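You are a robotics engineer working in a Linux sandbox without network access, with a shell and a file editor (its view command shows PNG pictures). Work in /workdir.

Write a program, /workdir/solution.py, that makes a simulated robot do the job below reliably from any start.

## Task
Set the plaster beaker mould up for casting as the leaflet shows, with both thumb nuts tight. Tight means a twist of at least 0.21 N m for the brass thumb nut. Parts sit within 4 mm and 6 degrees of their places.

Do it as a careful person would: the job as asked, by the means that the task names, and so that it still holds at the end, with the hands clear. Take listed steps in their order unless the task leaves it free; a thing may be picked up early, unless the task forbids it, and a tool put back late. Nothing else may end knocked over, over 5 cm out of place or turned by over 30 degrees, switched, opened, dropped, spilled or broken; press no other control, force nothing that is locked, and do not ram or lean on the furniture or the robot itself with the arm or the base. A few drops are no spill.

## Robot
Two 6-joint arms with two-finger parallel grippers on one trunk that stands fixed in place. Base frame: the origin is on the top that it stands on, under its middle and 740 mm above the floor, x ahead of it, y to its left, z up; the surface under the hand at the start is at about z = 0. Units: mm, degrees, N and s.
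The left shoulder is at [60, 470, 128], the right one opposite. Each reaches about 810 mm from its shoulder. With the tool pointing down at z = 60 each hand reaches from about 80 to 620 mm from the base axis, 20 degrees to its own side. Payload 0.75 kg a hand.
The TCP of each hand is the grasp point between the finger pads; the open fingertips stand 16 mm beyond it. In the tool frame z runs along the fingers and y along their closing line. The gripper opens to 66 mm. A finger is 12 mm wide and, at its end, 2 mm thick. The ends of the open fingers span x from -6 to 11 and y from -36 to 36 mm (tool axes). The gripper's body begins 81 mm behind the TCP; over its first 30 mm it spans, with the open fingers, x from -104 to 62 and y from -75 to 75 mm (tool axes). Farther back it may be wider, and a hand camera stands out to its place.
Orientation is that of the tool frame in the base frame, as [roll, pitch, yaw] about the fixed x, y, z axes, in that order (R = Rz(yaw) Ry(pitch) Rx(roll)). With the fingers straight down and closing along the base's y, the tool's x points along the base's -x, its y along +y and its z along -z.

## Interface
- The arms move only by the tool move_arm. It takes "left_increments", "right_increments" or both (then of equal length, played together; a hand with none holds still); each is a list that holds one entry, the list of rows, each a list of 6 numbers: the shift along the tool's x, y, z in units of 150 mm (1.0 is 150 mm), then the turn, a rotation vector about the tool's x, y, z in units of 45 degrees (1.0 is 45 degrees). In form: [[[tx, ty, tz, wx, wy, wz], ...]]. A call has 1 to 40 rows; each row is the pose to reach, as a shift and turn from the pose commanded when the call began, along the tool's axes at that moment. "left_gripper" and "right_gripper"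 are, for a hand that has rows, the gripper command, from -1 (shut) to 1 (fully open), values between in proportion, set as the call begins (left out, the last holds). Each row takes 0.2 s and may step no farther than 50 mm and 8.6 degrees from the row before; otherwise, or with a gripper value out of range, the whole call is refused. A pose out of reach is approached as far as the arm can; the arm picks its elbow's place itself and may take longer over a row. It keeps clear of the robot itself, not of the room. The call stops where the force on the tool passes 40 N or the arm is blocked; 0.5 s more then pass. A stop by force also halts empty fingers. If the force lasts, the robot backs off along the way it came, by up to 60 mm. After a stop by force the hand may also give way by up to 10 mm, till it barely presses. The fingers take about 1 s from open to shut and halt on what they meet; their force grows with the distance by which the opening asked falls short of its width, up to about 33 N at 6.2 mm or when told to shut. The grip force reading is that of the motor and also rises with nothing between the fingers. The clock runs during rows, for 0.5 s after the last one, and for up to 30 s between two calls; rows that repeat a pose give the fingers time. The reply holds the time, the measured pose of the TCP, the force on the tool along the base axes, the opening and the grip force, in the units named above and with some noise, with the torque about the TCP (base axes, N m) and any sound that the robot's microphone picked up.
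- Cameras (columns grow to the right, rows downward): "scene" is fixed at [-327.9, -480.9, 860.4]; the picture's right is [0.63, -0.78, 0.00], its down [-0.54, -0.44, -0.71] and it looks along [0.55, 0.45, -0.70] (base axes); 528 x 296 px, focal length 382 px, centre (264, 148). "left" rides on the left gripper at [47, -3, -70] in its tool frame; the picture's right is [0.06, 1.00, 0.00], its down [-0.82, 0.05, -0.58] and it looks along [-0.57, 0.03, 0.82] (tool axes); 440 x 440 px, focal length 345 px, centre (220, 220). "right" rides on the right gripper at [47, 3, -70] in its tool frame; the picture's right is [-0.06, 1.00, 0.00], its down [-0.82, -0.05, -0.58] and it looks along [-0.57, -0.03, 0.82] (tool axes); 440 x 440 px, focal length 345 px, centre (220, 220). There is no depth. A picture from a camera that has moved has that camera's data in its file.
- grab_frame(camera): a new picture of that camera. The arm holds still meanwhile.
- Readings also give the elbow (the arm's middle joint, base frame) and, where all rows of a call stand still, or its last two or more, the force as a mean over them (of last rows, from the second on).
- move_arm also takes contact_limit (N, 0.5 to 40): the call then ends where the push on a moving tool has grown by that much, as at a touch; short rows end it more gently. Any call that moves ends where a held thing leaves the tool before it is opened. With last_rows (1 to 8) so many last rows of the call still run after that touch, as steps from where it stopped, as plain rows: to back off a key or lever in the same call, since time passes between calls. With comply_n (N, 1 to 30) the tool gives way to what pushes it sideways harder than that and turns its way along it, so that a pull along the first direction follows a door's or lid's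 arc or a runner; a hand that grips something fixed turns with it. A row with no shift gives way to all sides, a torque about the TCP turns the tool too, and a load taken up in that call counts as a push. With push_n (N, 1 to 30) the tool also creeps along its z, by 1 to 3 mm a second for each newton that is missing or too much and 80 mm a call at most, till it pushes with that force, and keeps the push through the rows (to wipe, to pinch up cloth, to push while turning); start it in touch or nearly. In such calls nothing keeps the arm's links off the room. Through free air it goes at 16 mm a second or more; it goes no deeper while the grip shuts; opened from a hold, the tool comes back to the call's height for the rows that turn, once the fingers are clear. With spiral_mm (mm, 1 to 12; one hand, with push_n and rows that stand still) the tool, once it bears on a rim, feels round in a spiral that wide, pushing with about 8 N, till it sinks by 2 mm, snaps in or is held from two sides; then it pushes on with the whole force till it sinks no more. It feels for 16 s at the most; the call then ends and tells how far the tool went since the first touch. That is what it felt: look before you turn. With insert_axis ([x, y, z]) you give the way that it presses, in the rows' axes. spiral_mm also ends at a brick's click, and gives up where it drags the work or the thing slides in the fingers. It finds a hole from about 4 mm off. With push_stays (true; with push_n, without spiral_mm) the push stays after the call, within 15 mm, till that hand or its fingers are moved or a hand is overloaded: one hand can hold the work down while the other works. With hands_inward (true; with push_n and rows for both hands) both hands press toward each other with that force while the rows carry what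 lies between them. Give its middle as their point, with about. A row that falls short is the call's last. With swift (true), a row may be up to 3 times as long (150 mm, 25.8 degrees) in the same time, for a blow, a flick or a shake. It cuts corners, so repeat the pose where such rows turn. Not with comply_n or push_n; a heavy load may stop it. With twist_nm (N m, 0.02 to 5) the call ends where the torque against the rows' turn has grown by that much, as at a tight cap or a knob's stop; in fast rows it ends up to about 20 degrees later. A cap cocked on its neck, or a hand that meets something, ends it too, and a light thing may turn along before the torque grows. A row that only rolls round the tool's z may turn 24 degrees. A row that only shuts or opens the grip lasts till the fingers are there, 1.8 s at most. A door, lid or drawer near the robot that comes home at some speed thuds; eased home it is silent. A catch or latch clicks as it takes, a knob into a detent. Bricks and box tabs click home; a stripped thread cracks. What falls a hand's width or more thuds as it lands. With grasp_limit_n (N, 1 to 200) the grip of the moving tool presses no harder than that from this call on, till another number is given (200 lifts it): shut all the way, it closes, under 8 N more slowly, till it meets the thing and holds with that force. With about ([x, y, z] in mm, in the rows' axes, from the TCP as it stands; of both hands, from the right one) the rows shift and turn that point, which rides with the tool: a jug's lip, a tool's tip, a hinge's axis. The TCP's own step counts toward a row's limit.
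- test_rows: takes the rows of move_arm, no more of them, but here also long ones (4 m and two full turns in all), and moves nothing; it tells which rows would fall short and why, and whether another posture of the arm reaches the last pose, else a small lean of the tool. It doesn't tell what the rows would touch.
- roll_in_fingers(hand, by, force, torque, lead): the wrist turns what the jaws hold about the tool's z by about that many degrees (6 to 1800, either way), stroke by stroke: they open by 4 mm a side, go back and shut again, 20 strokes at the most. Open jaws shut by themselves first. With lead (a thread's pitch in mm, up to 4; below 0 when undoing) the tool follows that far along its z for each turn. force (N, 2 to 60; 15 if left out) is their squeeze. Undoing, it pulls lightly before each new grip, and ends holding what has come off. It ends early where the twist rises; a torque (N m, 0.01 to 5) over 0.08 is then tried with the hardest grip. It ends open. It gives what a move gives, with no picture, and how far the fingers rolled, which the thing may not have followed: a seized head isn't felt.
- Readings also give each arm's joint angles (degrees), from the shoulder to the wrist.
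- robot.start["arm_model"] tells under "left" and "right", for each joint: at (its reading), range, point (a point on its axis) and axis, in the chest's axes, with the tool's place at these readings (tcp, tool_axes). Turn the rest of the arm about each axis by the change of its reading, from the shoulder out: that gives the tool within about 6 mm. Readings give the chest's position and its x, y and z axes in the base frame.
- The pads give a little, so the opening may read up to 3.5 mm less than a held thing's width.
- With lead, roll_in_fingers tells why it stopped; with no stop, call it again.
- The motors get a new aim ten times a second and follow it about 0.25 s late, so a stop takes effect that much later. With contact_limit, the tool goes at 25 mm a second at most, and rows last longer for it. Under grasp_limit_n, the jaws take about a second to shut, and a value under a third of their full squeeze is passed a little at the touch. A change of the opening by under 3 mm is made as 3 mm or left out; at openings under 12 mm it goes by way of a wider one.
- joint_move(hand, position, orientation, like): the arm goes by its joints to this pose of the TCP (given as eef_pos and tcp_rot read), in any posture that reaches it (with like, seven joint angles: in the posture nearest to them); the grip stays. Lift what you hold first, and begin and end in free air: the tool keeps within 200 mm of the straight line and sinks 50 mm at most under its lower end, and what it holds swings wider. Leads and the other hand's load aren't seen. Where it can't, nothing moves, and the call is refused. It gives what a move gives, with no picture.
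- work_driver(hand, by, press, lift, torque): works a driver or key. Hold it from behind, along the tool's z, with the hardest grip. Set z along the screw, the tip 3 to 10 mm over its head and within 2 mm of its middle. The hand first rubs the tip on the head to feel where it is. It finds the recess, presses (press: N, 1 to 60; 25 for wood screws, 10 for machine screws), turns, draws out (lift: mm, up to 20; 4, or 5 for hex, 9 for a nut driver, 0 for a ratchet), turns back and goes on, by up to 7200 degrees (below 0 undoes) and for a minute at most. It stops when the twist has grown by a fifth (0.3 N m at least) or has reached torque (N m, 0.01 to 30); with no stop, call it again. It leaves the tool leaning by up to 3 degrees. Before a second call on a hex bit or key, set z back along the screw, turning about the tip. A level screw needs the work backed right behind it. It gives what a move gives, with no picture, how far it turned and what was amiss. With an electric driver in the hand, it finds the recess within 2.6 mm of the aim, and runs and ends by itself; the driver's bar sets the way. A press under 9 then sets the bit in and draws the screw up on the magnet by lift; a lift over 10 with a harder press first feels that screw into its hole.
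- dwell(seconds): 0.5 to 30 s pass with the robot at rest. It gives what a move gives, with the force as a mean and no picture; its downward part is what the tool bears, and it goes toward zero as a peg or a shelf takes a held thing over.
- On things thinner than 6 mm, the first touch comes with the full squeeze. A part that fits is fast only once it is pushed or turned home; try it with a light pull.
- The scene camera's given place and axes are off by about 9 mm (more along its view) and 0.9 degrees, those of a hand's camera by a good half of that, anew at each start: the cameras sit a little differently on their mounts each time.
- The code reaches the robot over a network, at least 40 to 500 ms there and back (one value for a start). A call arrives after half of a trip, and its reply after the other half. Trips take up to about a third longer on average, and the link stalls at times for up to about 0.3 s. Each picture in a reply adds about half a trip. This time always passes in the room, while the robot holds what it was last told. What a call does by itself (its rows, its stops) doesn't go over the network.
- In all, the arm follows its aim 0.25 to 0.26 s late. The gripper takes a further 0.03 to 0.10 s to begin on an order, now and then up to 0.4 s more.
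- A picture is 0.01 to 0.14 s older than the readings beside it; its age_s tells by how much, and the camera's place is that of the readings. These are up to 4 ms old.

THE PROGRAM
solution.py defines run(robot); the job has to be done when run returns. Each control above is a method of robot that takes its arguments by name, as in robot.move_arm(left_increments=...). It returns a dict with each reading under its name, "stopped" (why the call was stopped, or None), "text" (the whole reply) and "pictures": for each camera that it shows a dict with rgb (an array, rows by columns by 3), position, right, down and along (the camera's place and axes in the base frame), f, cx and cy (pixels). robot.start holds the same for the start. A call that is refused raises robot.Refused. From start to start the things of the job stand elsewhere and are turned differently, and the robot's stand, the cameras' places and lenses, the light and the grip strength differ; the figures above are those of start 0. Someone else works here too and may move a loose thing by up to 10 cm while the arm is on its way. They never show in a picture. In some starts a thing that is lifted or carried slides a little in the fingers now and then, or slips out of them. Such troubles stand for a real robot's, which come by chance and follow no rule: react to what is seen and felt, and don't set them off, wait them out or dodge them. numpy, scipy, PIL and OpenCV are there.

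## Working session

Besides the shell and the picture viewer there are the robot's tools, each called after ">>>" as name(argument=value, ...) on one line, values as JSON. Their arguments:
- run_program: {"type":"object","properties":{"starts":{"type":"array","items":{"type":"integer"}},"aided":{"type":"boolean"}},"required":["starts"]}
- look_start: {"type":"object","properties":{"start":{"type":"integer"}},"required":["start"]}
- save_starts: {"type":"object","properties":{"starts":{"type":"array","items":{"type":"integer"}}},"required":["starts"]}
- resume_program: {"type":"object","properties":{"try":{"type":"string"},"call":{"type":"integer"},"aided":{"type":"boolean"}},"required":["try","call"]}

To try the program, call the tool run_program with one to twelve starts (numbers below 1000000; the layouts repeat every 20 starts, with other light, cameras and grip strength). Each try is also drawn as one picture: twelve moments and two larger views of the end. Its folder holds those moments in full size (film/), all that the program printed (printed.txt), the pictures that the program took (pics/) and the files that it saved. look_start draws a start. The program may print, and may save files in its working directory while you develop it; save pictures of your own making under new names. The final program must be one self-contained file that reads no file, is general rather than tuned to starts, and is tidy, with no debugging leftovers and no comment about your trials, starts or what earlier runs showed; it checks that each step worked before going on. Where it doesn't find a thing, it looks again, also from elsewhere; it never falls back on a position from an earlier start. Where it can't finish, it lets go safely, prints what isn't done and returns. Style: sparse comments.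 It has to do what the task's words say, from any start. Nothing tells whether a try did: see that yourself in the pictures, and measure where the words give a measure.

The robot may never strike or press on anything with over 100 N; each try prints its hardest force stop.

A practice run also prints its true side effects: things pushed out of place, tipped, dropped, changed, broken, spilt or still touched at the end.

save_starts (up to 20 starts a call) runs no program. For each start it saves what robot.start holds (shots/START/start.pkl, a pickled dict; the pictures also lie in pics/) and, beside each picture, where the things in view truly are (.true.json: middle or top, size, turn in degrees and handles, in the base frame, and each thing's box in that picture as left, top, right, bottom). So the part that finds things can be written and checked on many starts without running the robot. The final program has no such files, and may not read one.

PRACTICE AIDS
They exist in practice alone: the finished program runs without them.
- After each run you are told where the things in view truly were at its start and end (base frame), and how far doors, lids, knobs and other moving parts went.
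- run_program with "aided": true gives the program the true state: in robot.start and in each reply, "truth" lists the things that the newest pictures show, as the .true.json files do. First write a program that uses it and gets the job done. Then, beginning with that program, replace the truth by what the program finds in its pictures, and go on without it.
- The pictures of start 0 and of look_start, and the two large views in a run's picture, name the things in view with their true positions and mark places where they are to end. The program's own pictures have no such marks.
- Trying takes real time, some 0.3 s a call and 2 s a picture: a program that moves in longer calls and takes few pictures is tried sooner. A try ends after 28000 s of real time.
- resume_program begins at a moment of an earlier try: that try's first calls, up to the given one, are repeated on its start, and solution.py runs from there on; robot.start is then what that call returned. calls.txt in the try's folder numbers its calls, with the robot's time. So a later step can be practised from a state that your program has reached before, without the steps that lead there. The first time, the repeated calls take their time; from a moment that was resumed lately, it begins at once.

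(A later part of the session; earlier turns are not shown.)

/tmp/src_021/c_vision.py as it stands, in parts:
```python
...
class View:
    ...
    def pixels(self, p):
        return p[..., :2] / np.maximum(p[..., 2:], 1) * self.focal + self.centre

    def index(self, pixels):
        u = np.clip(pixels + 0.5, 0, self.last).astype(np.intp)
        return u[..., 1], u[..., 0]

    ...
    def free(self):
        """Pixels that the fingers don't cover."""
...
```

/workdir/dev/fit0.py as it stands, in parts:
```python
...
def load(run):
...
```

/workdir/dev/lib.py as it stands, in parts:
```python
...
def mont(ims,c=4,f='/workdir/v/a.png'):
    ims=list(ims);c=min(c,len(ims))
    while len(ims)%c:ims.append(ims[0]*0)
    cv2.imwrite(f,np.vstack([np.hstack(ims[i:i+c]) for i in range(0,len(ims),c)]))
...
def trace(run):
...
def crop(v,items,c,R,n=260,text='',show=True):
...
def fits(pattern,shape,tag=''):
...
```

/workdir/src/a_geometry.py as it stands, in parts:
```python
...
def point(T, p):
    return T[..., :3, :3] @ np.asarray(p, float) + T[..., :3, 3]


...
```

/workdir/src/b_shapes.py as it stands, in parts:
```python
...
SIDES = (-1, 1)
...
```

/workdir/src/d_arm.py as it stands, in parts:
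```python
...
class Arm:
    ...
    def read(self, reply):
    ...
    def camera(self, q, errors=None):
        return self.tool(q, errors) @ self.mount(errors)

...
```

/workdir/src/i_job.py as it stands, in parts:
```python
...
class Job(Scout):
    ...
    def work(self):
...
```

```bash
cd /workdir; cat dev/log.py; tail -5 runs/024_start4/printed.txt | cut -c1-300; ls runs/024_start4; cat > /tmp/n.py <<'EOF'
exec(open('/workdir/dev/lib.py').read())
run,a,b=sys.argv[1],int(sys.argv[2]),int(sys.argv[3])
L=trace(run)
for i in range(a,b):
    name,kw,r=L[i]
    if name=='grab_frame':print(i,'pic');continue
    h='left' if 'left_increments' in kw or kw.get('hand')=='left' else 'right' if name!='dwell' else h
    tr=r.get('truth') or []
    B=[t for t in tr if 'clamp base' in t['name']];N=[t for t in tr if 'nut' in t['name'] and t['centre'][2]>150]
    N=sorted(N,key=lambda t:norm(np.array(t['centre'])-r[h+'_eef_pos']))[:1]
    print(i,[w for w in r['who'] if w not in('call','play','follow')][0][:6],'roll%4.0f w%4.1f'%(r[h+'_joint angles'][6],r[h+'_width']),np.round(r[h+'_wrist_force']).astype(int),'T%.2f'%r[h+'_torque'][2],*[(t['centre'],t['yaw']) for t in B+N],(r['stopped'] or '')[-30:])
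EOF
python3 /tmp/n.py 024_start1 419 450;python3 /tmp/n.py 024_start1 535 565
```

```text
# usage: log.py RUN from to : readings per call (true tool pose by the latest calibration)
exec(open('/workdir/dev/lib.py').read())
run=sys.argv[1];a,b=int(sys.argv[2]),int(sys.argv[3]);L=pickle.load(open(f'/workdir/runs/{run}/trace.pkl','rb'));F=[f for f in pickle.load(open(f'/workdir/runs/{run}/fits.pkl','rb')) if f['shape']]
st=L[0][2] if 'arm_model' in L[0][2] and L[0][2].get('pictures') else pickle.load(open('/workdir/shots/0/start.pkl','rb'))
arms={h:Arm(h,st) for h in('left','right')};C=Calibration(list(arms.values()));h='left'
for n,(name,kw,r) in enumerate(L):
    h=kw.get('hand') or kw.get('camera') or ('left' if 'left_increments' in kw else 'right' if 'right_increments' in kw else h)
    if not a<=n<=b:continue
    if isinstance(r,str):print(n,name,r);continue
    who=[w for w in r['who'] if w not in('call','play','follow','w')][:2]
    if name=='grab_frame':
        print(n,'pic',*[(t['centre'],t['yaw'],t['tilt']) for t in r.get('truth') or [] if len(sys.argv)>4 and sys.argv[4] in t['name']]);continue
    f=[f for f in F if f['n']<n]
    if f:C.x[:]=f[-1]['cal']
    A=arms[h];A.read(r);T=A.tool();print(n,h[0],'/'.join(who),T[:3,3].round(1),'t%.0f'%tilt(T@DOWN),'F',A.force.round(1),'Tz',A.torque[2],'w',A.width,r[h+'_grasp_force'],(r['stopped'] or '')[:70],r.get('sound') or r.get('sounds') or '')
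l l0  low 71 [0.6 1.3] 0.8; saw 76 0.73 [1.2 1.3] [ 1.1 -0.1  0.8 -0. ]; DONE foot block 76
l l6  low 101 [1.7 0.9] 0.5; saw 106 0.85 [1.6 1.2] [-0.3  1.2  0.   0.4]; DONE rear half 106
l l11  low 132 [1.2 1.7] 0.6; saw 138 0.93 [2.3 0.5] [ 1.5  1.3  0.1 -0.2]; DONE front half 138
r l6  low 164 [ 2.9 26.1] 19.6; low 180 [ 3.4 25.4] 21.5; low 197 [ 2.6 24.9] 21.6; ! 200 the hoop doesn't go home;
calls.txt
film
film.png
pics
printed.txt
solution.py
419 swing roll -39 w44.1 [-4 -8 -4] T-0.03 ([281.0, 10.0, 101.0], -169.0) ([195.0, -8.0, 181.0], -68.0) 
420 pic
421 slide roll -39 w44.1 [0 2 2] T-0.04 ([281.0, 10.0, 101.0], -169.0) ([195.0, -8.0, 181.0], -68.0) 
422 slide roll -39 w44.1 [0 1 4] T0.01 ([281.0, 10.0, 101.0], -169.0) ([195.0, -8.0, 181.0], -68.0) 
423 grip roll -39 w28.9 [ 0 -1  2] T-0.01 ([281.0, 10.0, 101.0], -169.0) ([195.0, -8.0, 181.0], -70.0) 
424 grip roll -39 w28.9 [-1 -1  2] T-0.03 ([281.0, 10.0, 101.0], -169.0) ([195.0, -8.0, 181.0], -70.0) 
425 turn roll  21 w28.7 [ -1  -5 -13] T0.04 ([281.0, 10.0, 101.0], -169.0) ([195.0, -8.0, 181.0], -131.0) 
426 turn roll  80 w28.7 [ -1  -2 -11] T0.06 ([281.0, 9.0, 101.0], -169.0) ([195.0, -8.0, 181.0], 169.0) 
427 turn roll 141 w28.7 [ 0  5 -2] T0.04 ([281.0, 9.0, 101.0], -169.0) ([195.0, -8.0, 181.0], 109.0) 
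428 relax roll 141 w28.7 [ 1  0 -4] T0.04 ([281.0, 9.0, 101.0], -169.0) ([195.0, -8.0, 181.0], 109.0) 
429 grip roll 141 w43.5 [0 0 0] T0.03 ([281.0, 9.0, 101.0], -169.0) ([195.0, -8.0, 181.0], 109.0) 
430 turn roll -24 w43.5 [ 2  2 -1] T0.01 ([281.0, 9.0, 101.0], -169.0) ([195.0, -8.0, 181.0], 109.0) 
431 turn roll -39 w43.5 [0 2 0] T-0.02 ([281.0, 9.0, 101.0], -169.0) ([195.0, -8.0, 181.0], 109.0) 
432 grip roll -39 w28.7 [2 4 1] T-0.03 ([281.0, 9.0, 101.0], -169.0) ([195.0, -8.0, 181.0], 109.0) 
433 grip roll -39 w28.7 [2 3 2] T0.00 ([281.0, 9.0, 101.0], -169.0) ([195.0, -8.0, 181.0], 109.0) 
434 turn roll  21 w28.7 [ 0 -2 -4] T0.05 ([281.0, 9.0, 101.0], -169.0) ([195.0, -8.0, 180.0], 48.0) 
435 turn roll  81 w28.7 [-2 -5 -6] T0.04 ([281.0, 9.0, 101.0], -169.0) ([195.0, -8.0, 180.0], -12.0) 
436 turn roll 141 w28.7 [ 0  3 -2] T0.06 ([281.0, 9.0, 101.0], -169.0) ([195.0, -8.0, 180.0], -72.0) 
437 relax roll 141 w28.7 [1 4 1] T0.05 ([281.0, 9.0, 101.0], -169.0) ([195.0, -8.0, 180.0], -72.0) 
438 grip roll 141 w43.7 [3 7 2] T0.02 ([281.0, 9.0, 101.0], -169.0) ([195.0, -8.0, 180.0], -72.0) 
439 turn roll -24 w43.7 [-2 -4 -3] T-0.02 ([281.0, 9.0, 101.0], -169.0) ([195.0, -8.0, 180.0], -72.0) 
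440 turn roll -39 w43.7 [-1 -2 -3] T0.01 ([281.0, 9.0, 101.0], -169.0) ([195.0, -8.0, 180.0], -72.0) 
441 grip roll -39 w28.7 [2 5 1] T-0.02 ([281.0, 9.0, 101.0], -169.0) ([195.0, -8.0, 180.0], -72.0) 
442 grip roll -39 w28.7 [2 5 2] T-0.03 ([281.0, 9.0, 101.0], -169.0) ([195.0, -8.0, 180.0], -72.0) 
443 turn roll  21 w28.7 [ 1  1 -3] T0.02 ([281.0, 9.0, 101.0], -169.0) ([195.0, -8.0, 180.0], -132.0) 
444 turn roll  80 w28.7 [ 0 -4 -4] T0.02 ([281.0, 9.0, 101.0], -169.0) ([195.0, -8.0, 180.0], 168.0) 
445 turn roll 140 w28.7 [ 0 -1 -6] T0.05 ([281.0, 9.0, 101.0], -169.0) ([195.0, -8.0, 179.0], 108.0) 
446 relax roll 140 w28.7 [2 5 3] T0.08 ([281.0, 9.0, 101.0], -169.0) ([195.0, -8.0, 179.0], 108.0) 
447 grip roll 140 w43.5 [2 8 4] T0.01 ([281.0, 9.0, 101.0], -169.0) ([195.0, -8.0, 179.0], 108.0) 
448 turn roll -24 w43.5 [ 0 -3 -3] T0.02 ([281.0, 9.0, 101.0], -169.0) ([195.0, -8.0, 179.0], 108.0) 
449 turn roll -39 w43.5 [1 2 0] T-0.01 ([281.0, 9.0, 101.0], -169.0) ([195.0, -8.0, 179.0], 108.0) 
535 turn roll -37 w27.4 [ 0 -1  1] T-0.05 ([281.0, 9.0, 101.0], -169.0) ([195.0, -8.0, 174.0], -82.0) d pose is now the measured one
536 turn roll -37 w27.4 [ 1 -1  0] T-0.10 ([281.0, 9.0, 101.0], -169.0) ([195.0, -8.0, 174.0], -82.0) d pose is now the measured one
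537 turn roll -36 w27.4 [ 0 -2  1] T-0.13 ([281.0, 9.0, 101.0], -169.0) ([195.0, -8.0, 174.0], -83.0) d pose is now the measured one
538 turn roll -36 w27.6 [ 1 -1  2] T-0.08 ([281.0, 9.0, 101.0], -169.0) ([195.0, -8.0, 174.0], -83.0) d pose is now the measured one
539 turn roll -35 w27.4 [ 0 -2  1] T-0.13 ([281.0, 9.0, 101.0], -169.0) ([195.0, -8.0, 174.0], -83.0) d pose is now the measured one
540 turn roll -34 w27.4 [ 1 -2  3] T-0.17 ([281.0, 9.0, 101.0], -169.0) ([195.0, -8.0, 174.0], -83.0) d pose is now the measured one
541 turn roll -32 w27.2 [ 1 -3  1] T-0.16 ([281.0, 9.0, 101.0], -169.0) ([195.0, -8.0, 174.0], -83.0) d pose is now the measured one
542 turn roll -30 w26.0 [-2 -5  5] T-0.22 ([280.0, 10.0, 101.0], -169.0) ([194.0, -7.0, 174.0], -83.0) d pose is now the measured one
543 turn roll -28 w23.4 [0 1 6] T-0.26 ([278.0, 13.0, 101.0], -171.0) ([192.0, -2.0, 174.0], -85.0) d pose is now the measured one
544 turn roll -11 w 0.0 [-1 -1  0] T-0.01 ([276.0, 19.0, 101.0], -174.0) ([188.0, 10.0, 174.0], -88.0) d pose is now the measured one
545 turn roll  49 w 0.0 [ 0  0 -2] T0.01 ([276.0, 19.0, 101.0], -174.0) ([188.0, 10.0, 174.0], -88.0) 
546 turn roll 108 w 0.0 [-4 -4  2] T0.15 ([276.0, 20.0, 101.0], -174.0) ([188.0, 11.0, 174.0], -88.0) 
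547 turn roll 112 w 0.0 [ -7 -16   2] T0.21 ([276.0, 20.0, 101.0], -174.0) ([188.0, 11.0, 174.0], -88.0) 
548 turn roll 116 w 0.0 [ -9 -22   0] T0.18 ([276.0, 20.0, 101.0], -174.0) ([188.0, 11.0, 174.0], -88.0) 
549 turn roll 120 w 0.0 [-10 -20   3] T0.15 ([276.0, 20.0, 101.0], -174.0) ([188.0, 12.0, 174.0], -88.0) 
550 turn roll 124 w 0.0 [-11 -18   6] T0.17 ([276.0, 21.0, 101.0], -174.0) ([188.0, 12.0, 174.0], -88.0) 
551 turn roll 129 w 0.0 [-12 -22   3] T0.22 ([276.0, 21.0, 101.0], -174.0) ([188.0, 13.0, 174.0], -88.0) 
552 turn roll 133 w 0.0 [-12 -21   7] T0.22 ([276.0, 21.0, 101.0], -175.0) ([188.0, 13.0, 174.0], -88.0) 
553 turn roll 137 w 0.0 [-14 -20   1] T0.23 ([276.0, 22.0, 101.0], -175.0) ([188.0, 14.0, 174.0], -88.0) 
554 turn roll 140 w 0.0 [-14 -20   2] T0.20 ([276.0, 22.0, 101.0], -175.0) ([188.0, 15.0, 174.0], -88.0) 
555 relax roll 140 w 0.0 [-4 -2  0] T0.08 ([276.0, 23.0, 101.0], -175.0) ([188.0, 15.0, 174.0], -88.0) 
556 grip roll 140 w41.6 [-13  -4   1] T0.15 ([278.0, 31.0, 101.0], -178.0) ([190.0, 28.0, 174.0], -90.0) 
557 swing roll -28 w44.3 [-2 -4  0] T0.02 ([278.0, 31.0, 101.0], -178.0) ([190.0, 28.0, 174.0], -90.0) 
558 swing roll -40 w44.3 [ 0 -1  1] T-0.01 ([278.0, 31.0, 101.0], -178.0) ([190.0, 28.0, 174.0], -90.0) 
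559 take_a roll -40 w44.3 [1 3 1] T0.01 ([278.0, 31.0, 101.0], -178.0) ([190.0, 28.0, 174.0], -90.0) 
560 swing roll -38 w44.3 [2 5 3] T-0.02 ([278.0, 31.0, 101.0], -178.0) ([190.0, 28.0, 174.0], -90.0) 
561 pic
562 slide roll -39 w44.3 [ 3 10  4] T-0.04 ([278.0, 31.0, 101.0], -178.0) ([190.0, 28.0, 174.0], -90.0) 
563 slide roll -39 w44.3 [0 2 3] T0.05 ([278.0, 31.0, 101.0], -178.0) ([190.0, 28.0, 174.0], -90.0) 
564 grip roll -39 w 0.0 [ 0 -2  1] T-0.03 ([278.0, 31.0, 101.0], -178.0) ([190.0, 28.0, 174.0], -90.0) 
```

```bash
cd /workdir; sed -i "s/\*\[(t\['centre'\],t\['yaw'\]) for t in B+N\],(r\['stopped'\] or '')\[-30:\]/*['|%d %d %d %d'%(*t['centre'],t['yaw']) for t in B+N],'STOP'*bool(r['stopped'])/" /tmp/n.py; python3 /tmp/n.py 024_start1 524 535; python3 -c "
import pickle;L=pickle.load(open('runs/024_start1/trace.pkl','rb'));print(L[535][2]['stopped'])"; python3 /tmp/n.py 024_start0 585 600; python3 /tmp/n.py 024_start8 512 539
```

```text
524 turn roll  21 w27.0 [1 3 0] T0.03 |281 9 101 -169 |195 -8 174 34 
525 turn roll  81 w27.0 [-1 -1 -5] T0.06 |281 9 101 -169 |195 -8 174 -26 
526 turn roll 139 w27.2 [0 0 0] T0.58 |281 9 101 -169 |195 -8 174 -80 
527 relax roll 139 w27.2 [4 5 7] T0.07 |281 9 101 -169 |195 -8 174 -81 
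528 grip roll 139 w44.1 [2 4 2] T0.02 |281 9 101 -169 |195 -8 174 -80 
529 turn roll -24 w44.1 [1 6 2] T-0.04 |281 9 101 -169 |195 -8 174 -80 
530 turn roll -39 w44.1 [1 5 2] T-0.03 |281 9 101 -169 |195 -8 174 -80 
531 grip roll -39 w27.4 [0 3 0] T0.11 |281 9 101 -169 |195 -8 174 -81 
532 grip roll -39 w27.4 [1 1 0] T0.04 |281 9 101 -169 |195 -8 174 -81 
533 turn roll -38 w27.4 [ 0 -1  0] T-0.04 |281 9 101 -169 |195 -8 174 -81 STOP
534 turn roll -38 w27.4 [ 0 -1  0] T-0.03 |281 9 101 -169 |195 -8 174 -82 STOP
stopped in row 2 (right hand): the torque grew by the amount asked; the commanded pose is now the measured one
585 grip roll-124 w26.9 [3 4 0] T0.01 |325 25 101 -90 |325 -63 174 24 
586 grip roll-124 w26.9 [3 4 0] T-0.02 |325 25 101 -90 |325 -63 174 24 
587 turn roll -64 w26.9 [ 0  0 -2] T0.07 |325 25 101 -90 |325 -63 174 -36 
588 turn roll  -3 w26.9 [ 0  2 -2] T0.08 |325 25 101 -90 |325 -63 174 -97 
589 turn roll  55 w27.0 [ 1 -1  0] T0.42 |325 25 101 -90 |325 -63 174 -153 
590 relax roll  55 w27.0 [-2 -3 -2] T0.04 |325 25 101 -90 |325 -63 174 -153 
591 grip roll  55 w44.0 [-2 -4 -3] T-0.01 |325 25 101 -90 |325 -63 174 -153 
592 turn roll-108 w44.0 [3 5 2] T-0.02 |325 25 101 -90 |325 -63 174 -153 
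593 turn roll-124 w44.0 [2 4 1] T-0.03 |325 25 101 -90 |325 -63 174 -153 
594 grip roll-124 w27.0 [ 0  1 -1] T0.07 |325 25 101 -90 |325 -63 174 -153 
595 grip roll-124 w27.0 [0 1 0] T0.06 |325 25 101 -90 |325 -63 174 -153 
596 turn roll-120 w27.2 [-2 -7 -1] T0.55 |325 25 101 -90 |325 -63 174 -156 
597 turn roll-117 w27.5 [-3 -7  0] T0.57 |325 25 101 -90 |325 -63 174 -156 
598 relax roll-117 w27.5 [1 0 0] T0.03 |325 25 101 -90 |325 -63 174 -157 
599 grip roll-117 w43.5 [-2 -2 -2] T-0.02 |325 25 101 -90 |325 -63 174 -157 Traceback (most recent call last):
  File "/tmp/n.py", line 7, in <module>
    h='left' if 'left_increments' in kw or kw.get('hand')=='left' else 'right' if name!='dwell' else h
                                                                                                     ^
NameError: name 'h' is not defined
```

```bash
cd /workdir; head -c 900 runs/024_start8/printed.txt; echo; head -c 700 runs/024_start0/printed.txt; echo; python3 dev/log.py 024_start4 149 165 hoop; python3 dev/log.py 024_start8 211 254 hoop
```

```text
l l0  low 71 [1.2 0. ] -0.4; saw 76 0.79 [0.8 1.1] [-0.3 -0.5  1.1  0.2]; DONE foot block 76
l l6  low 102 [1.3 0.5] 0.2; saw 107 0.92 [ 1.2 -0.3] [-0.5 -0.2 -0.9 -0.3]; DONE rear half 107
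l l0  low 132 [0.8 0.3] -0.2; saw 138 0.79 [1.4 0.4] [-0.   1.4 -0.4  0. ]; DONE front half 138
r l0  low 167 [ 3.1 21.3] 20.0; saw 173 0.89 [ 2.6 27.5] [-2.  -0.8 22.2  0.1]; saw 175 0.84 [ 2.4 26.2] [-1.6 -0.  22.1  0.9]; saw 187 0.96 [ 2.3 23.7] [-1.6  0.1 20.9  0.7]; saw 189 0.88 [ 2.2 24.1] [-1.1  0.3 20.9  0.9]; saw 198 0.94 [ 2.6 23.7] [-1.5  0.5 21.1  0.9]; saw 200 0.78 [ 2.2 24.2] [-1.3  0.4 21.3  0.8]; saw 209 0.96 [ 2.1 24. ] [-1.2  0.3 21.3  0.8]; saw 211 0.82 [ 2.2 24.8] [-1.3  0.3 20.9  0.8]; saw 222 0.97 [ 2.2 22.5] [-1.3  0.5 20.4  0.8]; saw 224 0.85 [ 2. 23.] [-1.1  0.3 20.6  0.9]; saw 234 0.95 [ 2.3 22.4] [-1.1  0.6 20.5  0.9]; saw 236 0.90 [ 1.7 23. ] [-0.8  0.1 20.8  0.9]; saw 254 0
l l0  low 72 [1.4 1.7] 0.8; saw 77 0.91 [1.3 1.7] [-0.8  0.2  1.  -0.4]; DONE foot block 77
l l6  low 101 [1.2 1.6] 1.4; saw 106 0.94 [1.3 0.7] [-0.9  0.8  0.1 -0.1]; DONE rear half 106
l l6  low 131 [3.1 1.8] 1.7; saw 137 0.93 [ 1.4 -0.1] [ 0.3  0.9 -0.3 -0.3]; DONE front half 137
r l6  low 162 [ 1.1 25.2] 22.0; low 177 [ 3.1 29.6] 26.6; low 192 [ 3.5 29.6] 26.1; ! 195 the hoop doesn't go home; found 222 [ 240. -144.   21.] 0;r l6  low 250 [ 1.9 21.5] 18.6; saw 255 0.97 [ 1.  22.6] [-0.1 -0.3 20.6 -0.2]; saw 257 0.91 [ 0.6 22.4] [-0.4 -0.1 20.2  0.2]; saw 278 0.97 [ 1.7 23. ] [ 0.1 -1.1 14.9 -0. ]; saw 281 0.89 [ 2.5 24.2] [-0.4 -0.9 15.3 -0.1]; saw 291 0.97 [ 2.6 22.8] [-0.7 -0.7 14.7 -0.1
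211 l swing/travel [372.4  55.1 186. ] t0 F [-6.1  8.3 -2.2] Tz 0.0 w 0.0 19.1  
212 l slide/press [371.2  57.5 168.4] t0 F [  7.6 -10.2   3.4] Tz -0.04 w 0.0 19.0  
213 l lower/press [370.5  57.4 165. ] t0 F [  7.1 -10.5   2. ] Tz -0.03 w 0.0 19.3  
214 l lower/press [370.7  57.  164.6] t0 F [ 7.1 -7.7  2.4] Tz 0.0 w 0.0 18.8  
215 l lower/press [370.4  57.2 161. ] t0 F [ 7.8 -9.9  3.2] Tz -0.02 w 0.0 18.7  
216 l lower/press [370.6  56.6 160.1] t0 F [ 7.5 -8.8  3.6] Tz 0.0 w 0.0 19.5  
217 l lower/press [370.8  56.5 159.9] t1 F [ 6.7 -8.4  4.4] Tz -0.02 w 0.0 19.0  
218 l lower/press [370.9  56.6 159. ] t1 F [ 8.  -9.5  6.4] Tz -0.02 w 0.0 19.0  
219 l slide/press [371.3  57.4 174.1] t0 F [-7.   8.7 -3.4] Tz 0.05 w 0.0 18.7  
220 l swing/travel [281.6  54.4 205.5] t5 F [ 6.4 -9.2  3.1] Tz 0.0 w 66.1 0.1  
221 pic ([320.0, 52.0, 132.0], -112.0, 2)
222 l swing/travel [367.4 132.1 228.9] t21 F [-6.9  5.1 -4.5] Tz 0.08 w 66.1 0.0  
223 pic ([320.0, 52.0, 132.0], -112.0, 2)
224 l swing/travel [372.   56.8 183. ] t0 F [-6.1  7.6 -3.6] Tz -0.08 w 0.0 19.5  
225 l slide/press [370.8  57.  166.3] t0 F [ 8.4 -9.8  3. ] Tz -0.02 w 0.0 19.4  
226 l lower/press [371.1  56.4 166.2] t0 F [ 7.1 -9.   2. ] Tz -0.04 w 0.0 19.2  
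227 l lower/press [371.   55.9 164.1] t0 F [ 7.3 -8.1  1.9] Tz -0.02 w 0.0 19.2  
228 l lower/press [370.1  55.9 160. ] t0 F [ 7.2 -8.2  2.7] Tz -0.02 w 0.0 18.8  
229 l lower/press [370.5  55.2 159. ] t0 F [  6.1 -10.1   4.4] Tz 0.04 w 0.0 18.4  
230 l lower/press [370.4  55.3 159. ] t1 F [ 6.4 -9.9  5.3] Tz -0.01 w 0.0 18.8  
231 l slide/press [371.3  55.5 173.3] t0 F [-6.9  8.9 -3.5] Tz 0.0 w 0.0 18.3  
232 l swing/travel [282.3  52.7 207.7] t5 F [ 6.  -9.9  3.1] Tz -0.04 w 66.1 0.0  
233 pic ([320.0, 52.0, 132.0], -112.0, 2)
234 l swing/travel [365.1 132.1 230. ] t20 F [ 9.  -7.7  4.3] Tz -0.04 w 66.1 0.0  
235 pic ([320.0, 52.0, 132.0], -112.0, 2)
236 l swing/travel [372.8  55.5 182.9] t0 F [-7.   9.2 -4.9] Tz -0.02 w 0.0 19.2  
237 l slide/press [370.   59.  165.1] t0 F [  7.5 -10.6   3.6] Tz 0.02 w 0.0 19.4  
238 l lower/press [370.1  58.8 165.1] t0 F [ 3.1 -4.5  0.7] Tz -0.02 w 0.0 19.5  
239 l lower/press [370.9  57.6 165.2] t0 F [ 4.4 -4.2  0.9] Tz -0.03 w 0.0 18.9  
240 l lower/press [371.1  56.9 163.7] t1 F [ 6.  -6.6  3.3] Tz -0.03 w 0.0 19.1  
241 l lower/press [371.2  57.3 159.5] t0 F [ 5.  -6.2  2.4] Tz 0.05 w 0.0 19.2  
242 l lower/press [371.6  56.6 158. ] t1 F [ 7.1 -9.5  5.5] Tz -0.02 w 0.0 18.9  
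243 l lower/press [372.7  56.8 156.4] t1 F [ 6.5 -8.9  5.5] Tz 0.04 w 0.0 18.3  
244 l lower/press [373.   57.  153.5] t1 F [  6.9 -10.3   5.6] Tz 0.04 w 0.0 18.9  
245 l lower/press [373.2  57.1 152.1] t1 F [ 6.8 -9.4  6.8] Tz 0.03 w 0.0 18.7  
246 l lower/press [373.1  57.4 151. ] t1 F [ 7.7 -8.6  6.2] Tz 0.01 w 0.0 18.8  
247 l lower/press [373.3  57.5 148.8] t1 F [ 7.1 -8.7  5.2] Tz 0.01 w 0.0 18.9  
248 l lower/press [373.3  57.3 146.6] t1 F [ 8.6 -9.5  5.7] Tz 0.01 w 0.0 18.7  
249 l lower/press [373.2  57.4 146.2] t1 F [ 3.8 -5.   3.7] Tz -0.02 w 0.0 18.9  
250 l lower/press [373.4  57.4 144.6] t1 F [ 8.5 -9.4  6.5] Tz 0.03 w 0.0 18.9  
251 l slide/press [371.5  56.9 174.2] t0 F [-7.2  9.7 -4. ] Tz 0.02 w 0.0 18.9  
252 l swing/travel [283.2  53.6 205. ] t5 F [ 7.2 -9.4  1.9] Tz -0.02 w 66.1 0.0  
253 pic ([321.0, 52.0, 126.0], -112.0, 8)
254 l swing/travel [368.5 131.3 231.3] t21 F [-8.4  6.  -4.5] Tz 0.1 w 66.1 0.0  Traceback (most recent call last):
  File "/workdir/dev/log.py", line 3, in <module>
    run=sys.argv[1];a,b=int(sys.argv[2]),int(sys.argv[3]);L=pickle.load(open(f'/workdir/runs/{run}/trace.pkl','rb'));F=[f for f in pickle.load(open(f'/workdir/runs/{run}/fits.pkl','rb')) if f['shape']]
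                                                                        ~~~~^^^^^^^^^^^^^^^^^^^^^^^^^^^^^^^^^^^^^^^
FileNotFoundError: [Errno 2] No such file or directory: '/workdir/runs/024_start4/trace.pkl'
```

```bash
cd /workdir; cat dev/show.py | head -40; python3 dev/show.py 024_start4 148 197 -s HOOP
```

```text
# usage: show.py RUN [from] [to] [-l list only] [-z zoom] [-t tag] : overlays of the fits
exec(open('/workdir/dev/lib.py').read())
import argparse
ap=argparse.ArgumentParser();ap.add_argument('run');ap.add_argument('a',type=int,nargs='?',default=0);ap.add_argument('b',type=int,nargs='?',default=10**6);ap.add_argument('-l',action='store_true');ap.add_argument('-z',type=float,default=.9);ap.add_argument('-c',type=int,default=4);ap.add_argument('-t',default='');ap.add_argument('-s',default='');ap.add_argument('-p',action='store_true');ap.add_argument('-q',action='store_true');A=ap.parse_args()
I=[]
for run in sorted(glob.glob('/workdir/runs/'+A.run)):
  run=os.path.basename(run);L=trace(run);F=pickle.load(open(f'/workdir/runs/{run}/fits.pkl','rb'));arms={h:Arm(h,L[0][2]) for h in('left','right')};C=Calibration(list(arms.values()))
  for n,(name,kw,r) in enumerate(L):
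    if isinstance(r,str):continue
    if name!='grab_frame':
        if 'left_width' in r:[a.read(r) for a in arms.values()]
        continue
    if not A.a<=n<=A.b or kw['camera']=='scene':continue
    v=View(arms[kw['camera']],pic(r['pictures'][kw['camera']]));fs=[f for f in F if f['shape'] and f['views'][-1][0]==n]
    if (A.t or A.s) and not any(A.t in f['tag'] and A.s in f['shape'] for f in fs):continue
    items=[];txt=''
    for f in fs:
        C.x[:]=f['cal'];b=inv(v.camera);sh=globals()[f['shape']];P=C.base() if sh is BASE else f['pose']
        items.append((sh,b@P,[(globals()[s],b@T) for s,T in f['things'] if not(s==f['shape'] and norm(T-f['guess'])<1e-6) and not (s=='BASE' and sh is BASE)]));txt+=' %s %d/%d/%d'%(f['shape'],100*f['q'],100*f['support'],f['count'])
        if sh is not BASE: txt+=' '+str(f['x'].round(1))
    if not A.q: print(n,[w for w in r['who'] if w not in('look','w')][0],txt)
    I.append(draw(v,[] if A.p else items,A.z,run[9:]+':%d'%n))
if not A.l: mont(I[:24],A.c)Traceback (most recent call last):
  File "/workdir/dev/show.py", line 7, in <module>
    run=os.path.basename(run);L=trace(run);F=pickle.load(open(f'/workdir/runs/{run}/fits.pkl','rb'));arms={h:Arm(h,L[0][2]) for h in('left','right')};C=Calibration(list(arms.values()))
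                                ~~~~~^^^^^
  File "<string>", line 26, in trace
FileNotFoundError: [Errno 2] No such file or directory: '/workdir/runs/024_start4/trace.pkl'
```

```bash
cd /workdir; cat > /tmp/v.py <<'EOF'
exec(open('/workdir/dev/lib.py').read())
I=[]
for run,ns in (('024_start8',(137,172,308)),('024_start0',(136,254,385))):
    L=trace(run)
    for n in ns:
        p=list(L[n][2]['pictures'].values())[0];I.append(cv2.resize(cv2.imread(p['file'])[::-1,::-1][90:400,65:375],None,fx=1.8,fy=1.8,interpolation=cv2.INTER_CUBIC))
mont(I,3)
EOF
python3 /tmp/v.py; python3 dev/log.py 024_start8 151 170 hoop
```

```text
151 r slide/seat [273.9  15.9 169.3] t4 F [ 5.5 14.9  3.9] Tz -0.04 w 4.9 23.8  
152 r lower/seat [273.7  16.2 167. ] t4 F [ 5.3 14.9  3.1] Tz -0.06 w 4.9 24.1  
153 r lower/seat [274.3  16.3 164.3] t4 F [ 6.5 14.1  3.7] Tz -0.07 w 4.9 23.7  
154 r lower/seat [275.   15.3 162.5] t4 F [ 5.5 15.2  3.6] Tz -0.06 w 4.9 24.1  
155 r lower/seat [274.5  15.5 160.4] t3 F [ 6.3 13.4  3.1] Tz 0.02 w 4.9 24.1  
156 r wiggle/lower [274.   16.4 156. ] t3 F [ 5.4 13.6  2.8] Tz 0.01 w 4.9 23.8  
157 r wiggle/lower [274.1  15.2 154.8] t3 F [ 0.4 -2.1 -2.9] Tz 0.04 w 4.9 24.0  
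158 r wiggle/lower [273.1  15.5 154.5] t3 F [ 1.1  0.9 -1.5] Tz -0.02 w 4.9 24.0  
159 r wiggle/lower [273.   15.9 152. ] t3 F [ 4.7 11.2  6.9] Tz -0.04 w 4.9 24.0  
160 r lower/seat [272.9  15.5 150.8] t3 F [ 4.1 11.9  7.8] Tz -0.04 w 4.9 24.1  
161 r lower/seat [272.9  15.3 150.1] t3 F [2.9 7.7 7. ] Tz -0.06 w 4.9 23.7  
162 r lower/seat [273.   15.6 149. ] t3 F [3.3 8.9 9.5] Tz -0.04 w 4.9 23.6  
163 r lower/seat [272.7  15.3 146.8] t2 F [2.6 5.4 6.1] Tz -0.02 w 5.3 24.1  
164 r lower/seat [272.7  15.2 146.8] t2 F [3.9 9.7 9.7] Tz 0.0 w 5.3 24.2  
165 r lower/seat [272.7  15.2 146.7] t2 F [ 3.2  9.  11.3] Tz 0.01 w 4.9 24.3  
166 pic ([319.0, 51.0, 132.0], -112.0, 4)
167 r relax/release [272.7  15.2 146.7] t2 F [-1.8 -2.7  1.5] Tz 0.04 w 4.9 24.5  
168 r grip/release [272.4  14.4 147. ] t2 F [-0.2 -2.9 -1. ] Tz 0.04 w 22.0 0.3  
169 r slide/release [270.9  14.2 176.3] t3 F [ -5.1 -12.6  -4.7] Tz 0.02 w 22.0 0.0  
170 r swing/travel [270.1  12.9 214.3] t3 F [-2.2 -6.8 -5.3] Tz -0.01 w 22.0 0.1  
```

View /workdir/v/a.png

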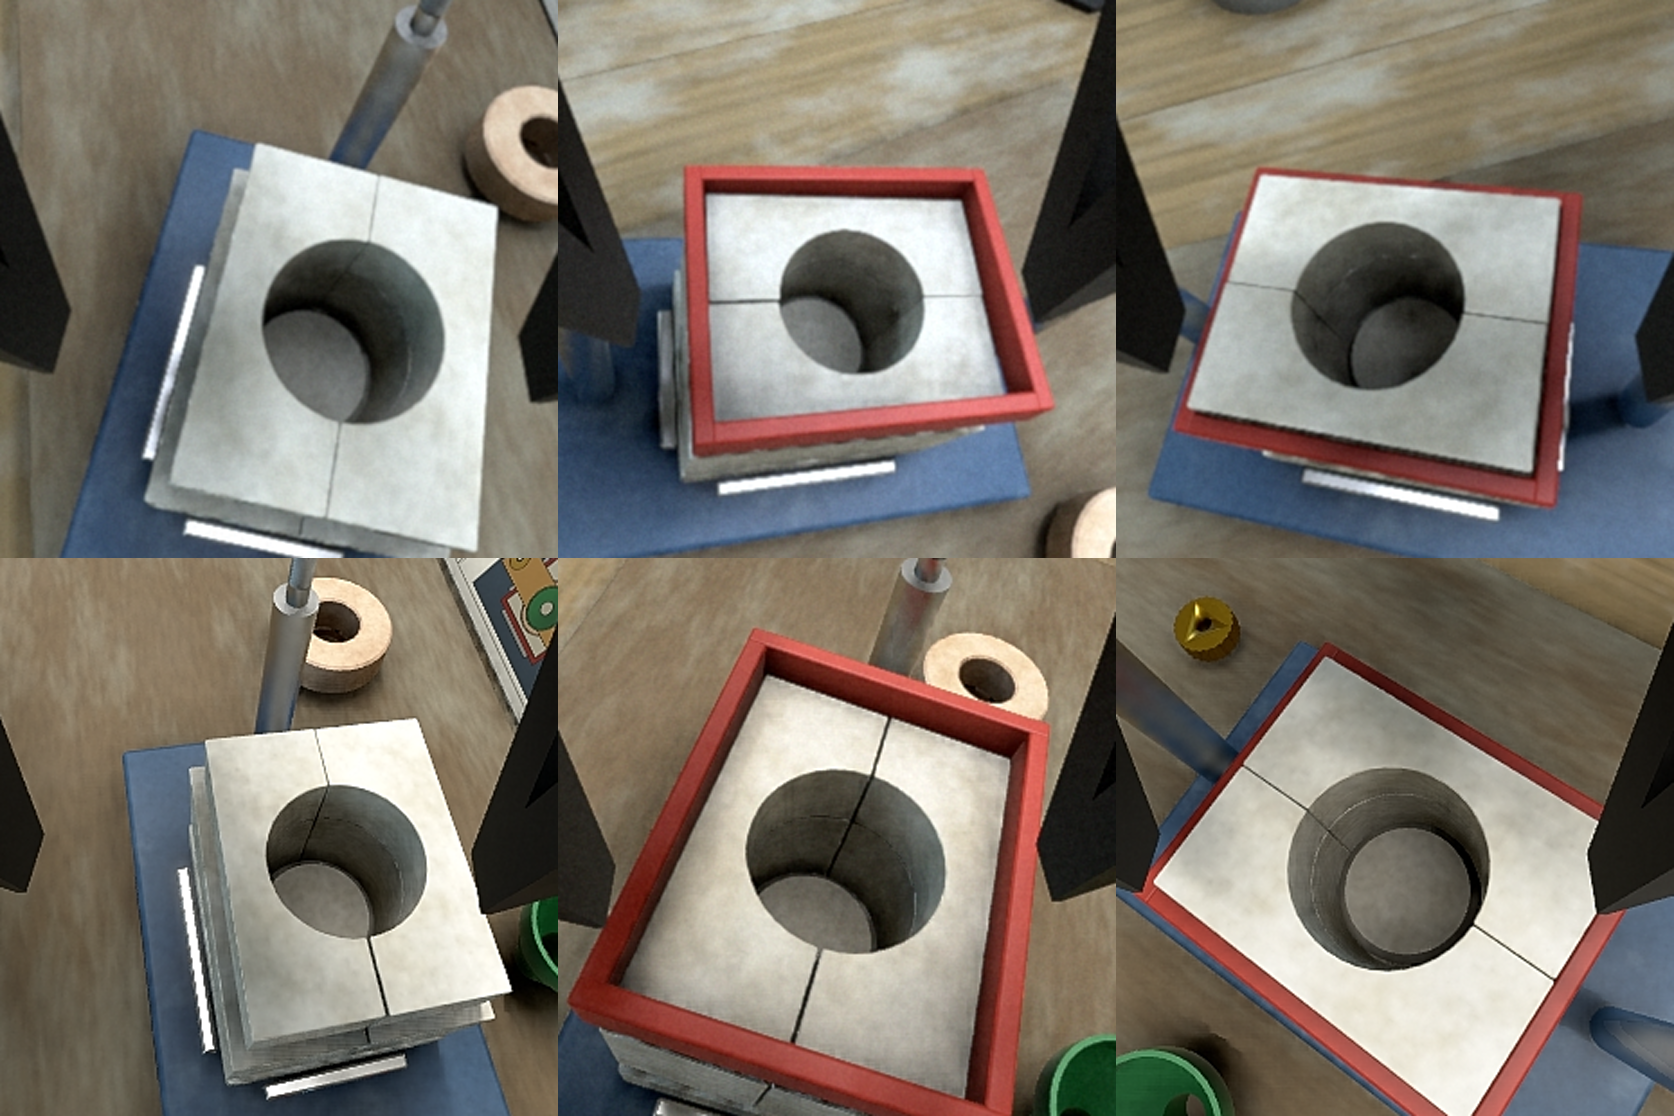

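```bash
cd /workdir; cat > /tmp/v.py <<'EOF'
exec(open('/workdir/dev/lib.py').read())
C=[]
for pat in('024_start[018]','021_start*'):
  for f,V in fits(pat,'HALF'):
    if f['q']<.7:continue
    for v in V:
        e=point(inv(f['pose']),v.camera[:3,3])
        for s in SIDES:
            c=np.array([49.3*s,39,62]);d=e-c
            u=v.pixels(point(inv(v.camera)@f['pose'],c))
            if (u>30).all() and (u<410).all() and v.free[v.index(u)]: C.append((max(d[0]*s,d[1])/norm(d)**2,len(C),v,point(f['pose'],c),f['run']+':%d'%f['n']))
C.sort(reverse=True);seen=set();I=[]
for _,_,v,c,t in C:
    k=tuple(v.joints.round(1))
    if k in seen:continue
    seen.add(k);I.append(crop(v,[],c,28,400,t))
mont(I[:8],4)
EOF
python3 /tmp/v.py; grep -o "hoop.\{0,160\}" runs/01[6-9]*/printed.txt runs/020*/printed.txt | cut -c1-200 | head -12
```

```text
runs/016_start1/printed.txt:hoop 124 no grip takes the hoop to its place
runs/016_start1/printed.txt:hoop 129 no grip takes the hoop to its place
runs/016_start1/printed.txt:hoop 133 no grip takes the hoop to its place
runs/016_start12/printed.txt:hoop right 30.8 [-3.2  2.1  1.8] 1.3
runs/016_start13/printed.txt:hoop 150 stopped in row 6 (right hand): the held thing left the tool; the commanded pose is now the measured one
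runs/016_start13/printed.txt:hoop is not in sight
runs/019_start0/printed.txt:hoop 138 the hoop isn't where it was
runs/019_start0/printed.txt:hoop r 175 h22.2 off 1.3 26.3 [ 0.1  0.4 23.3 -0.7]
runs/019_start0/printed.txt:hoop l 211 h20.3 off 2.6 26.6 [ 2.4  0.2 21.  -0.2]
runs/019_start1/printed.txt:hoop r 168 h21.1 off 3.3 3.7 [ 1.2 -1.5  3.   1.1]
runs/019_start1/printed.txt:hoop 168 no grip takes the hoop to its place
runs/019_start1/printed.txt:hoop is not in sight
```

View /workdir/v/a.png

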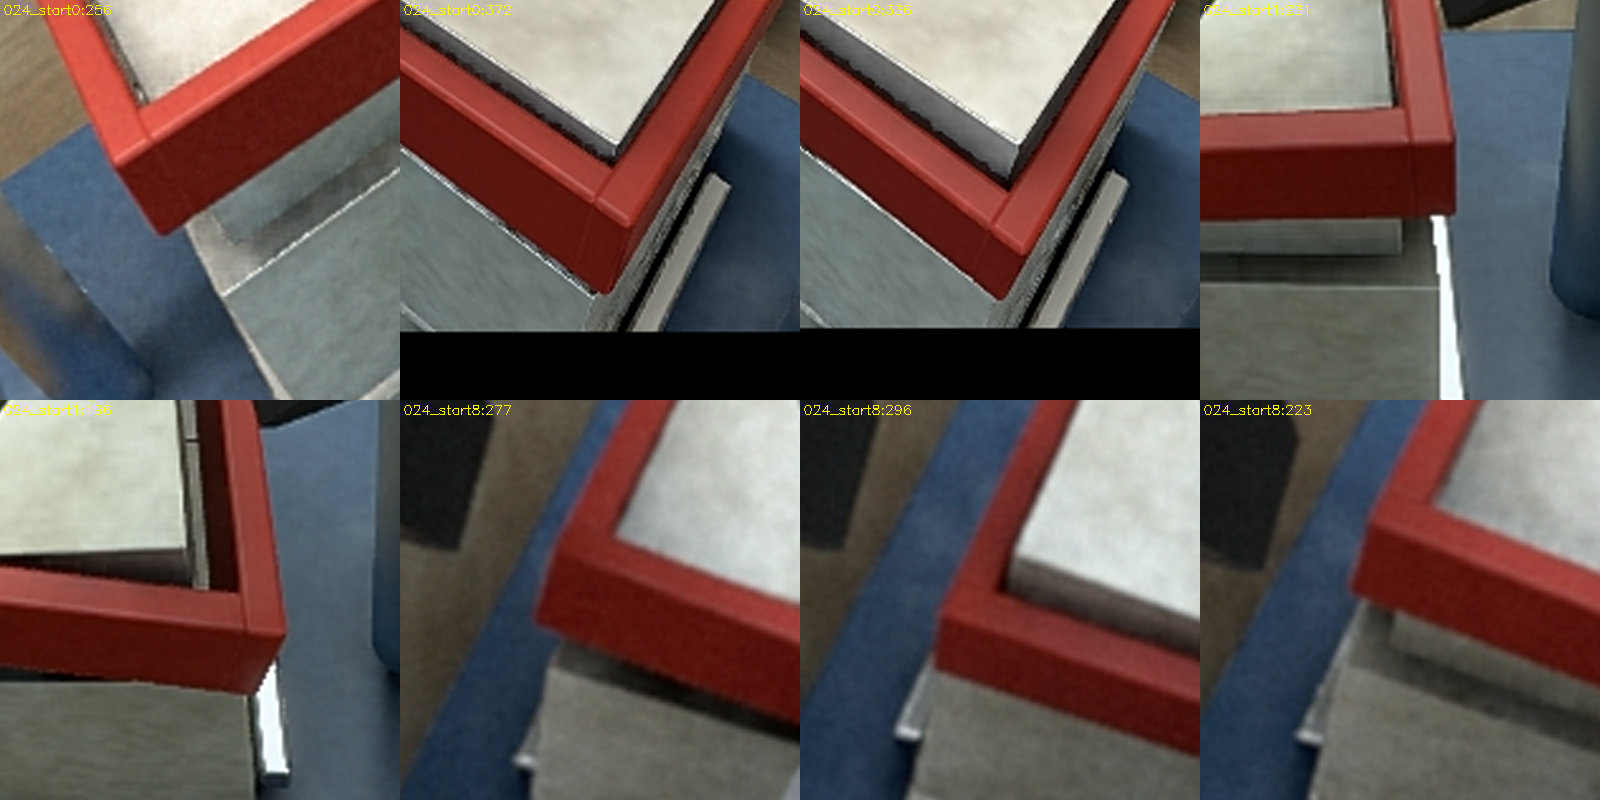

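```bash
cd /workdir
python3 dev/log.py 024_start8 550 567 'nut' | cut -c1-150;  python3 dev/log.py 024_start8 629 660 'nut' | grep -v lower/| cut -c1-150; python3 dev/show.py 024_start8 549 595 -z 0.9
```

```text
550 r swing/travel [344.8 128.9 227.4] t42 F [ 5.8 14.3  3.4] Tz 0.0 w 27.0 24.0  
551 pic ([286.0, -26.0, 174.0], -145.0, 0) ([351.0, 131.0, 217.0], -149.0, 0)
552 r slide/seat [348.7 126.7 218.6] t42 F [ 5.5 13.2  3. ] Tz -0.01 w 27.0 24.1  
553 r lower/seat [347.5 127.7 212.1] t42 F [ 5.8 13.9  3.2] Tz -0.02 w 27.0 23.9  
554 r lower/seat [345.6 128.7 212.4] t42 F [ 5.2 13.   2.4] Tz -0.01 w 27.0 23.8  
555 r lower/seat [345.7 129.3 211. ] t42 F [ 5.  12.6  3.4] Tz -0.01 w 27.0 23.6  
556 r lower/seat [347.7 129.3 211. ] t43 F [ 3.7 11.9  2.6] Tz -0.02 w 27.0 24.1  
557 r lower/seat [347.5 129.7 208.8] t43 F [ 4.6 12.1  3.4] Tz 0.02 w 27.0 23.5  
558 r lower/seat [347.2 128.8 208.6] t43 F [ 5.5 14.6  5.4] Tz -0.01 w 27.0 23.8  
559 r lower/seat [347.1 128.5 208.6] t43 F [ 6.7 13.   5.1] Tz -0.01 w 27.0 24.2  
560 r wiggle/lower [344.5 127.8 208.6] t44 F [ 3.7 12.1  5.1] Tz -0.02 w 27.0 23.8  
561 r wiggle/lower [344.7 127.6 209.5] t44 F [2.8 5.1 1.1] Tz 0.01 w 27.0 24.5  
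562 r lower/seat [344.5 127.7 208.4] t44 F [3.9 9.8 7.1] Tz -0.02 w 27.0 24.0  
563 r wiggle/lower [343.  128.4 208.3] t44 F [0.3 2.1 2.7] Tz 0.04 w 27.0 23.8  
564 r lower/seat [343.  128.4 208.3] t44 F [-1.4 -1.6  1.6] Tz 0.06 w 27.0 24.2  
565 r lower/seat [343.1 128.5 208.2] t44 F [2.4 9.2 8.7] Tz -0.06 w 27.0 23.2  
566 pic ([286.0, -26.0, 174.0], -145.0, 0) ([350.0, 131.0, 198.0], -149.0, 2)
567 r relax/seat [343.2 128.6 208.2] t44 F [0.7 1.2 1.1] Tz 0.01 w 27.0 24.4  
629 r slide/take [ 323.7 -164.2   58.2] t42 F [-0.6  0.  -5.2] Tz -0.09 w 29.3 23.7  
630 pic ([286.0, -27.0, 174.0], -145.0, 0) ([318.0, -164.0, 47.0], -111.0, 1)
631 r swing/travel [346.9 127.1 226. ] t41 F [ 7.9 14.8  2.5] Tz 0.01 w 29.3 24.1  
632 pic ([286.0, -27.0, 174.0], -145.0, 0) ([352.0, 130.0, 214.0], 157.0, 1)
633 r slide/seat [346.9 127.  213.4] t41 F [ 7.8 14.1  2.9] Tz 0.02 w 29.3 23.8  
638 r wiggle/lower [349.2 127.2 210.8] t43 F [ 5.5 10.5  3. ] Tz -0.02 w 29.3 24.4  
640 r wiggle/lower [347.2 127.7 209.6] t43 F [3.2 6.7 0.4] Tz 0.04 w 29.3 23.3  
642 r wiggle/lower [347. 127. 209.] t43 F [3.3 6.9 5.6] Tz 0.01 w 29.3 24.0  
643 pic ([286.0, -27.0, 174.0], -145.0, 0) ([352.0, 131.0, 198.0], 157.0, 5)
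644 r relax/seat [346.9 126.4 209.1] t43 F [-2.  -4.7 -1.9] Tz 0.0 w 29.3 24.4  
645 r wiggle/seat [347.4 125.5 210.6] t43 F [ 0.9  2.3 -0.6] Tz -0.02 w 29.3 23.9  
646 r slide/seat [349.  126.8 218.6] t38 F [ -6.  -13.9  -5.4] Tz 0.02 w 29.3 24.1  
647 pic ([286.0, -27.0, 174.0], -145.0, 0) ([354.0, 130.0, 207.0], 156.0, 0)
648 r slide/seat [348.3 126.2 216.2] t38 F [ -5.9 -13.   -6.1] Tz -0.06 w 29.3 24.2  
652 r wiggle/lower [348.8 130.9 205.4] t38 F [2.9 4.9 2.5] Tz -0.06 w 29.3 24.3  
655 r wiggle/lower [348.4 129.9 194.8] t38 F [-2.7 -5.4 -3.3] Tz -0.02 w 27.0 24.1  
658 pic ([286.0, -27.0, 174.0], -145.0, 0) ([354.0, 135.0, 181.0], 135.0, 0)
659 r relax/release [348.8 129.9 192.6] t38 F [ -4.6  -7.5 -10. ] Tz -0.03 w 27.0 23.8  
660 r grip/release [349.2 130.9 191.9] t38 F [4.3 9.7 3.1] Tz -0.02 w 44.1 0.1  
549 take  NUT 83/83/83 [-0.1 -0.8  0.3  0.8  0.5 -0. ]
551 seat  NUT 87/87/84 [-0.  -1.  -0.3 -0.4 -0.1 -0. ]
566 seat  NUT 90/90/84 [ 0.1 -0.5 -0.1 -0.2  0.   0. ]
570 seat  NUT 90/90/84 [-0.  -0.2 -0.  -0.1 -0.   0. ]
580 seat  NUT 86/86/84 [ 0.1  0.   0.1 -0.2 -0.  -0. ]
584 seat  NUT 87/87/84 [-0.  -0.1 -0.  -0.   0.  -0. ]
595 seat  NUT 43/45/83 [-0.8  0.5  0.4 -1.6  1.4  0. ] NUT 56/56/95 [-1.9  0.3  4.3  9.4 -9.3  0. ]
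```

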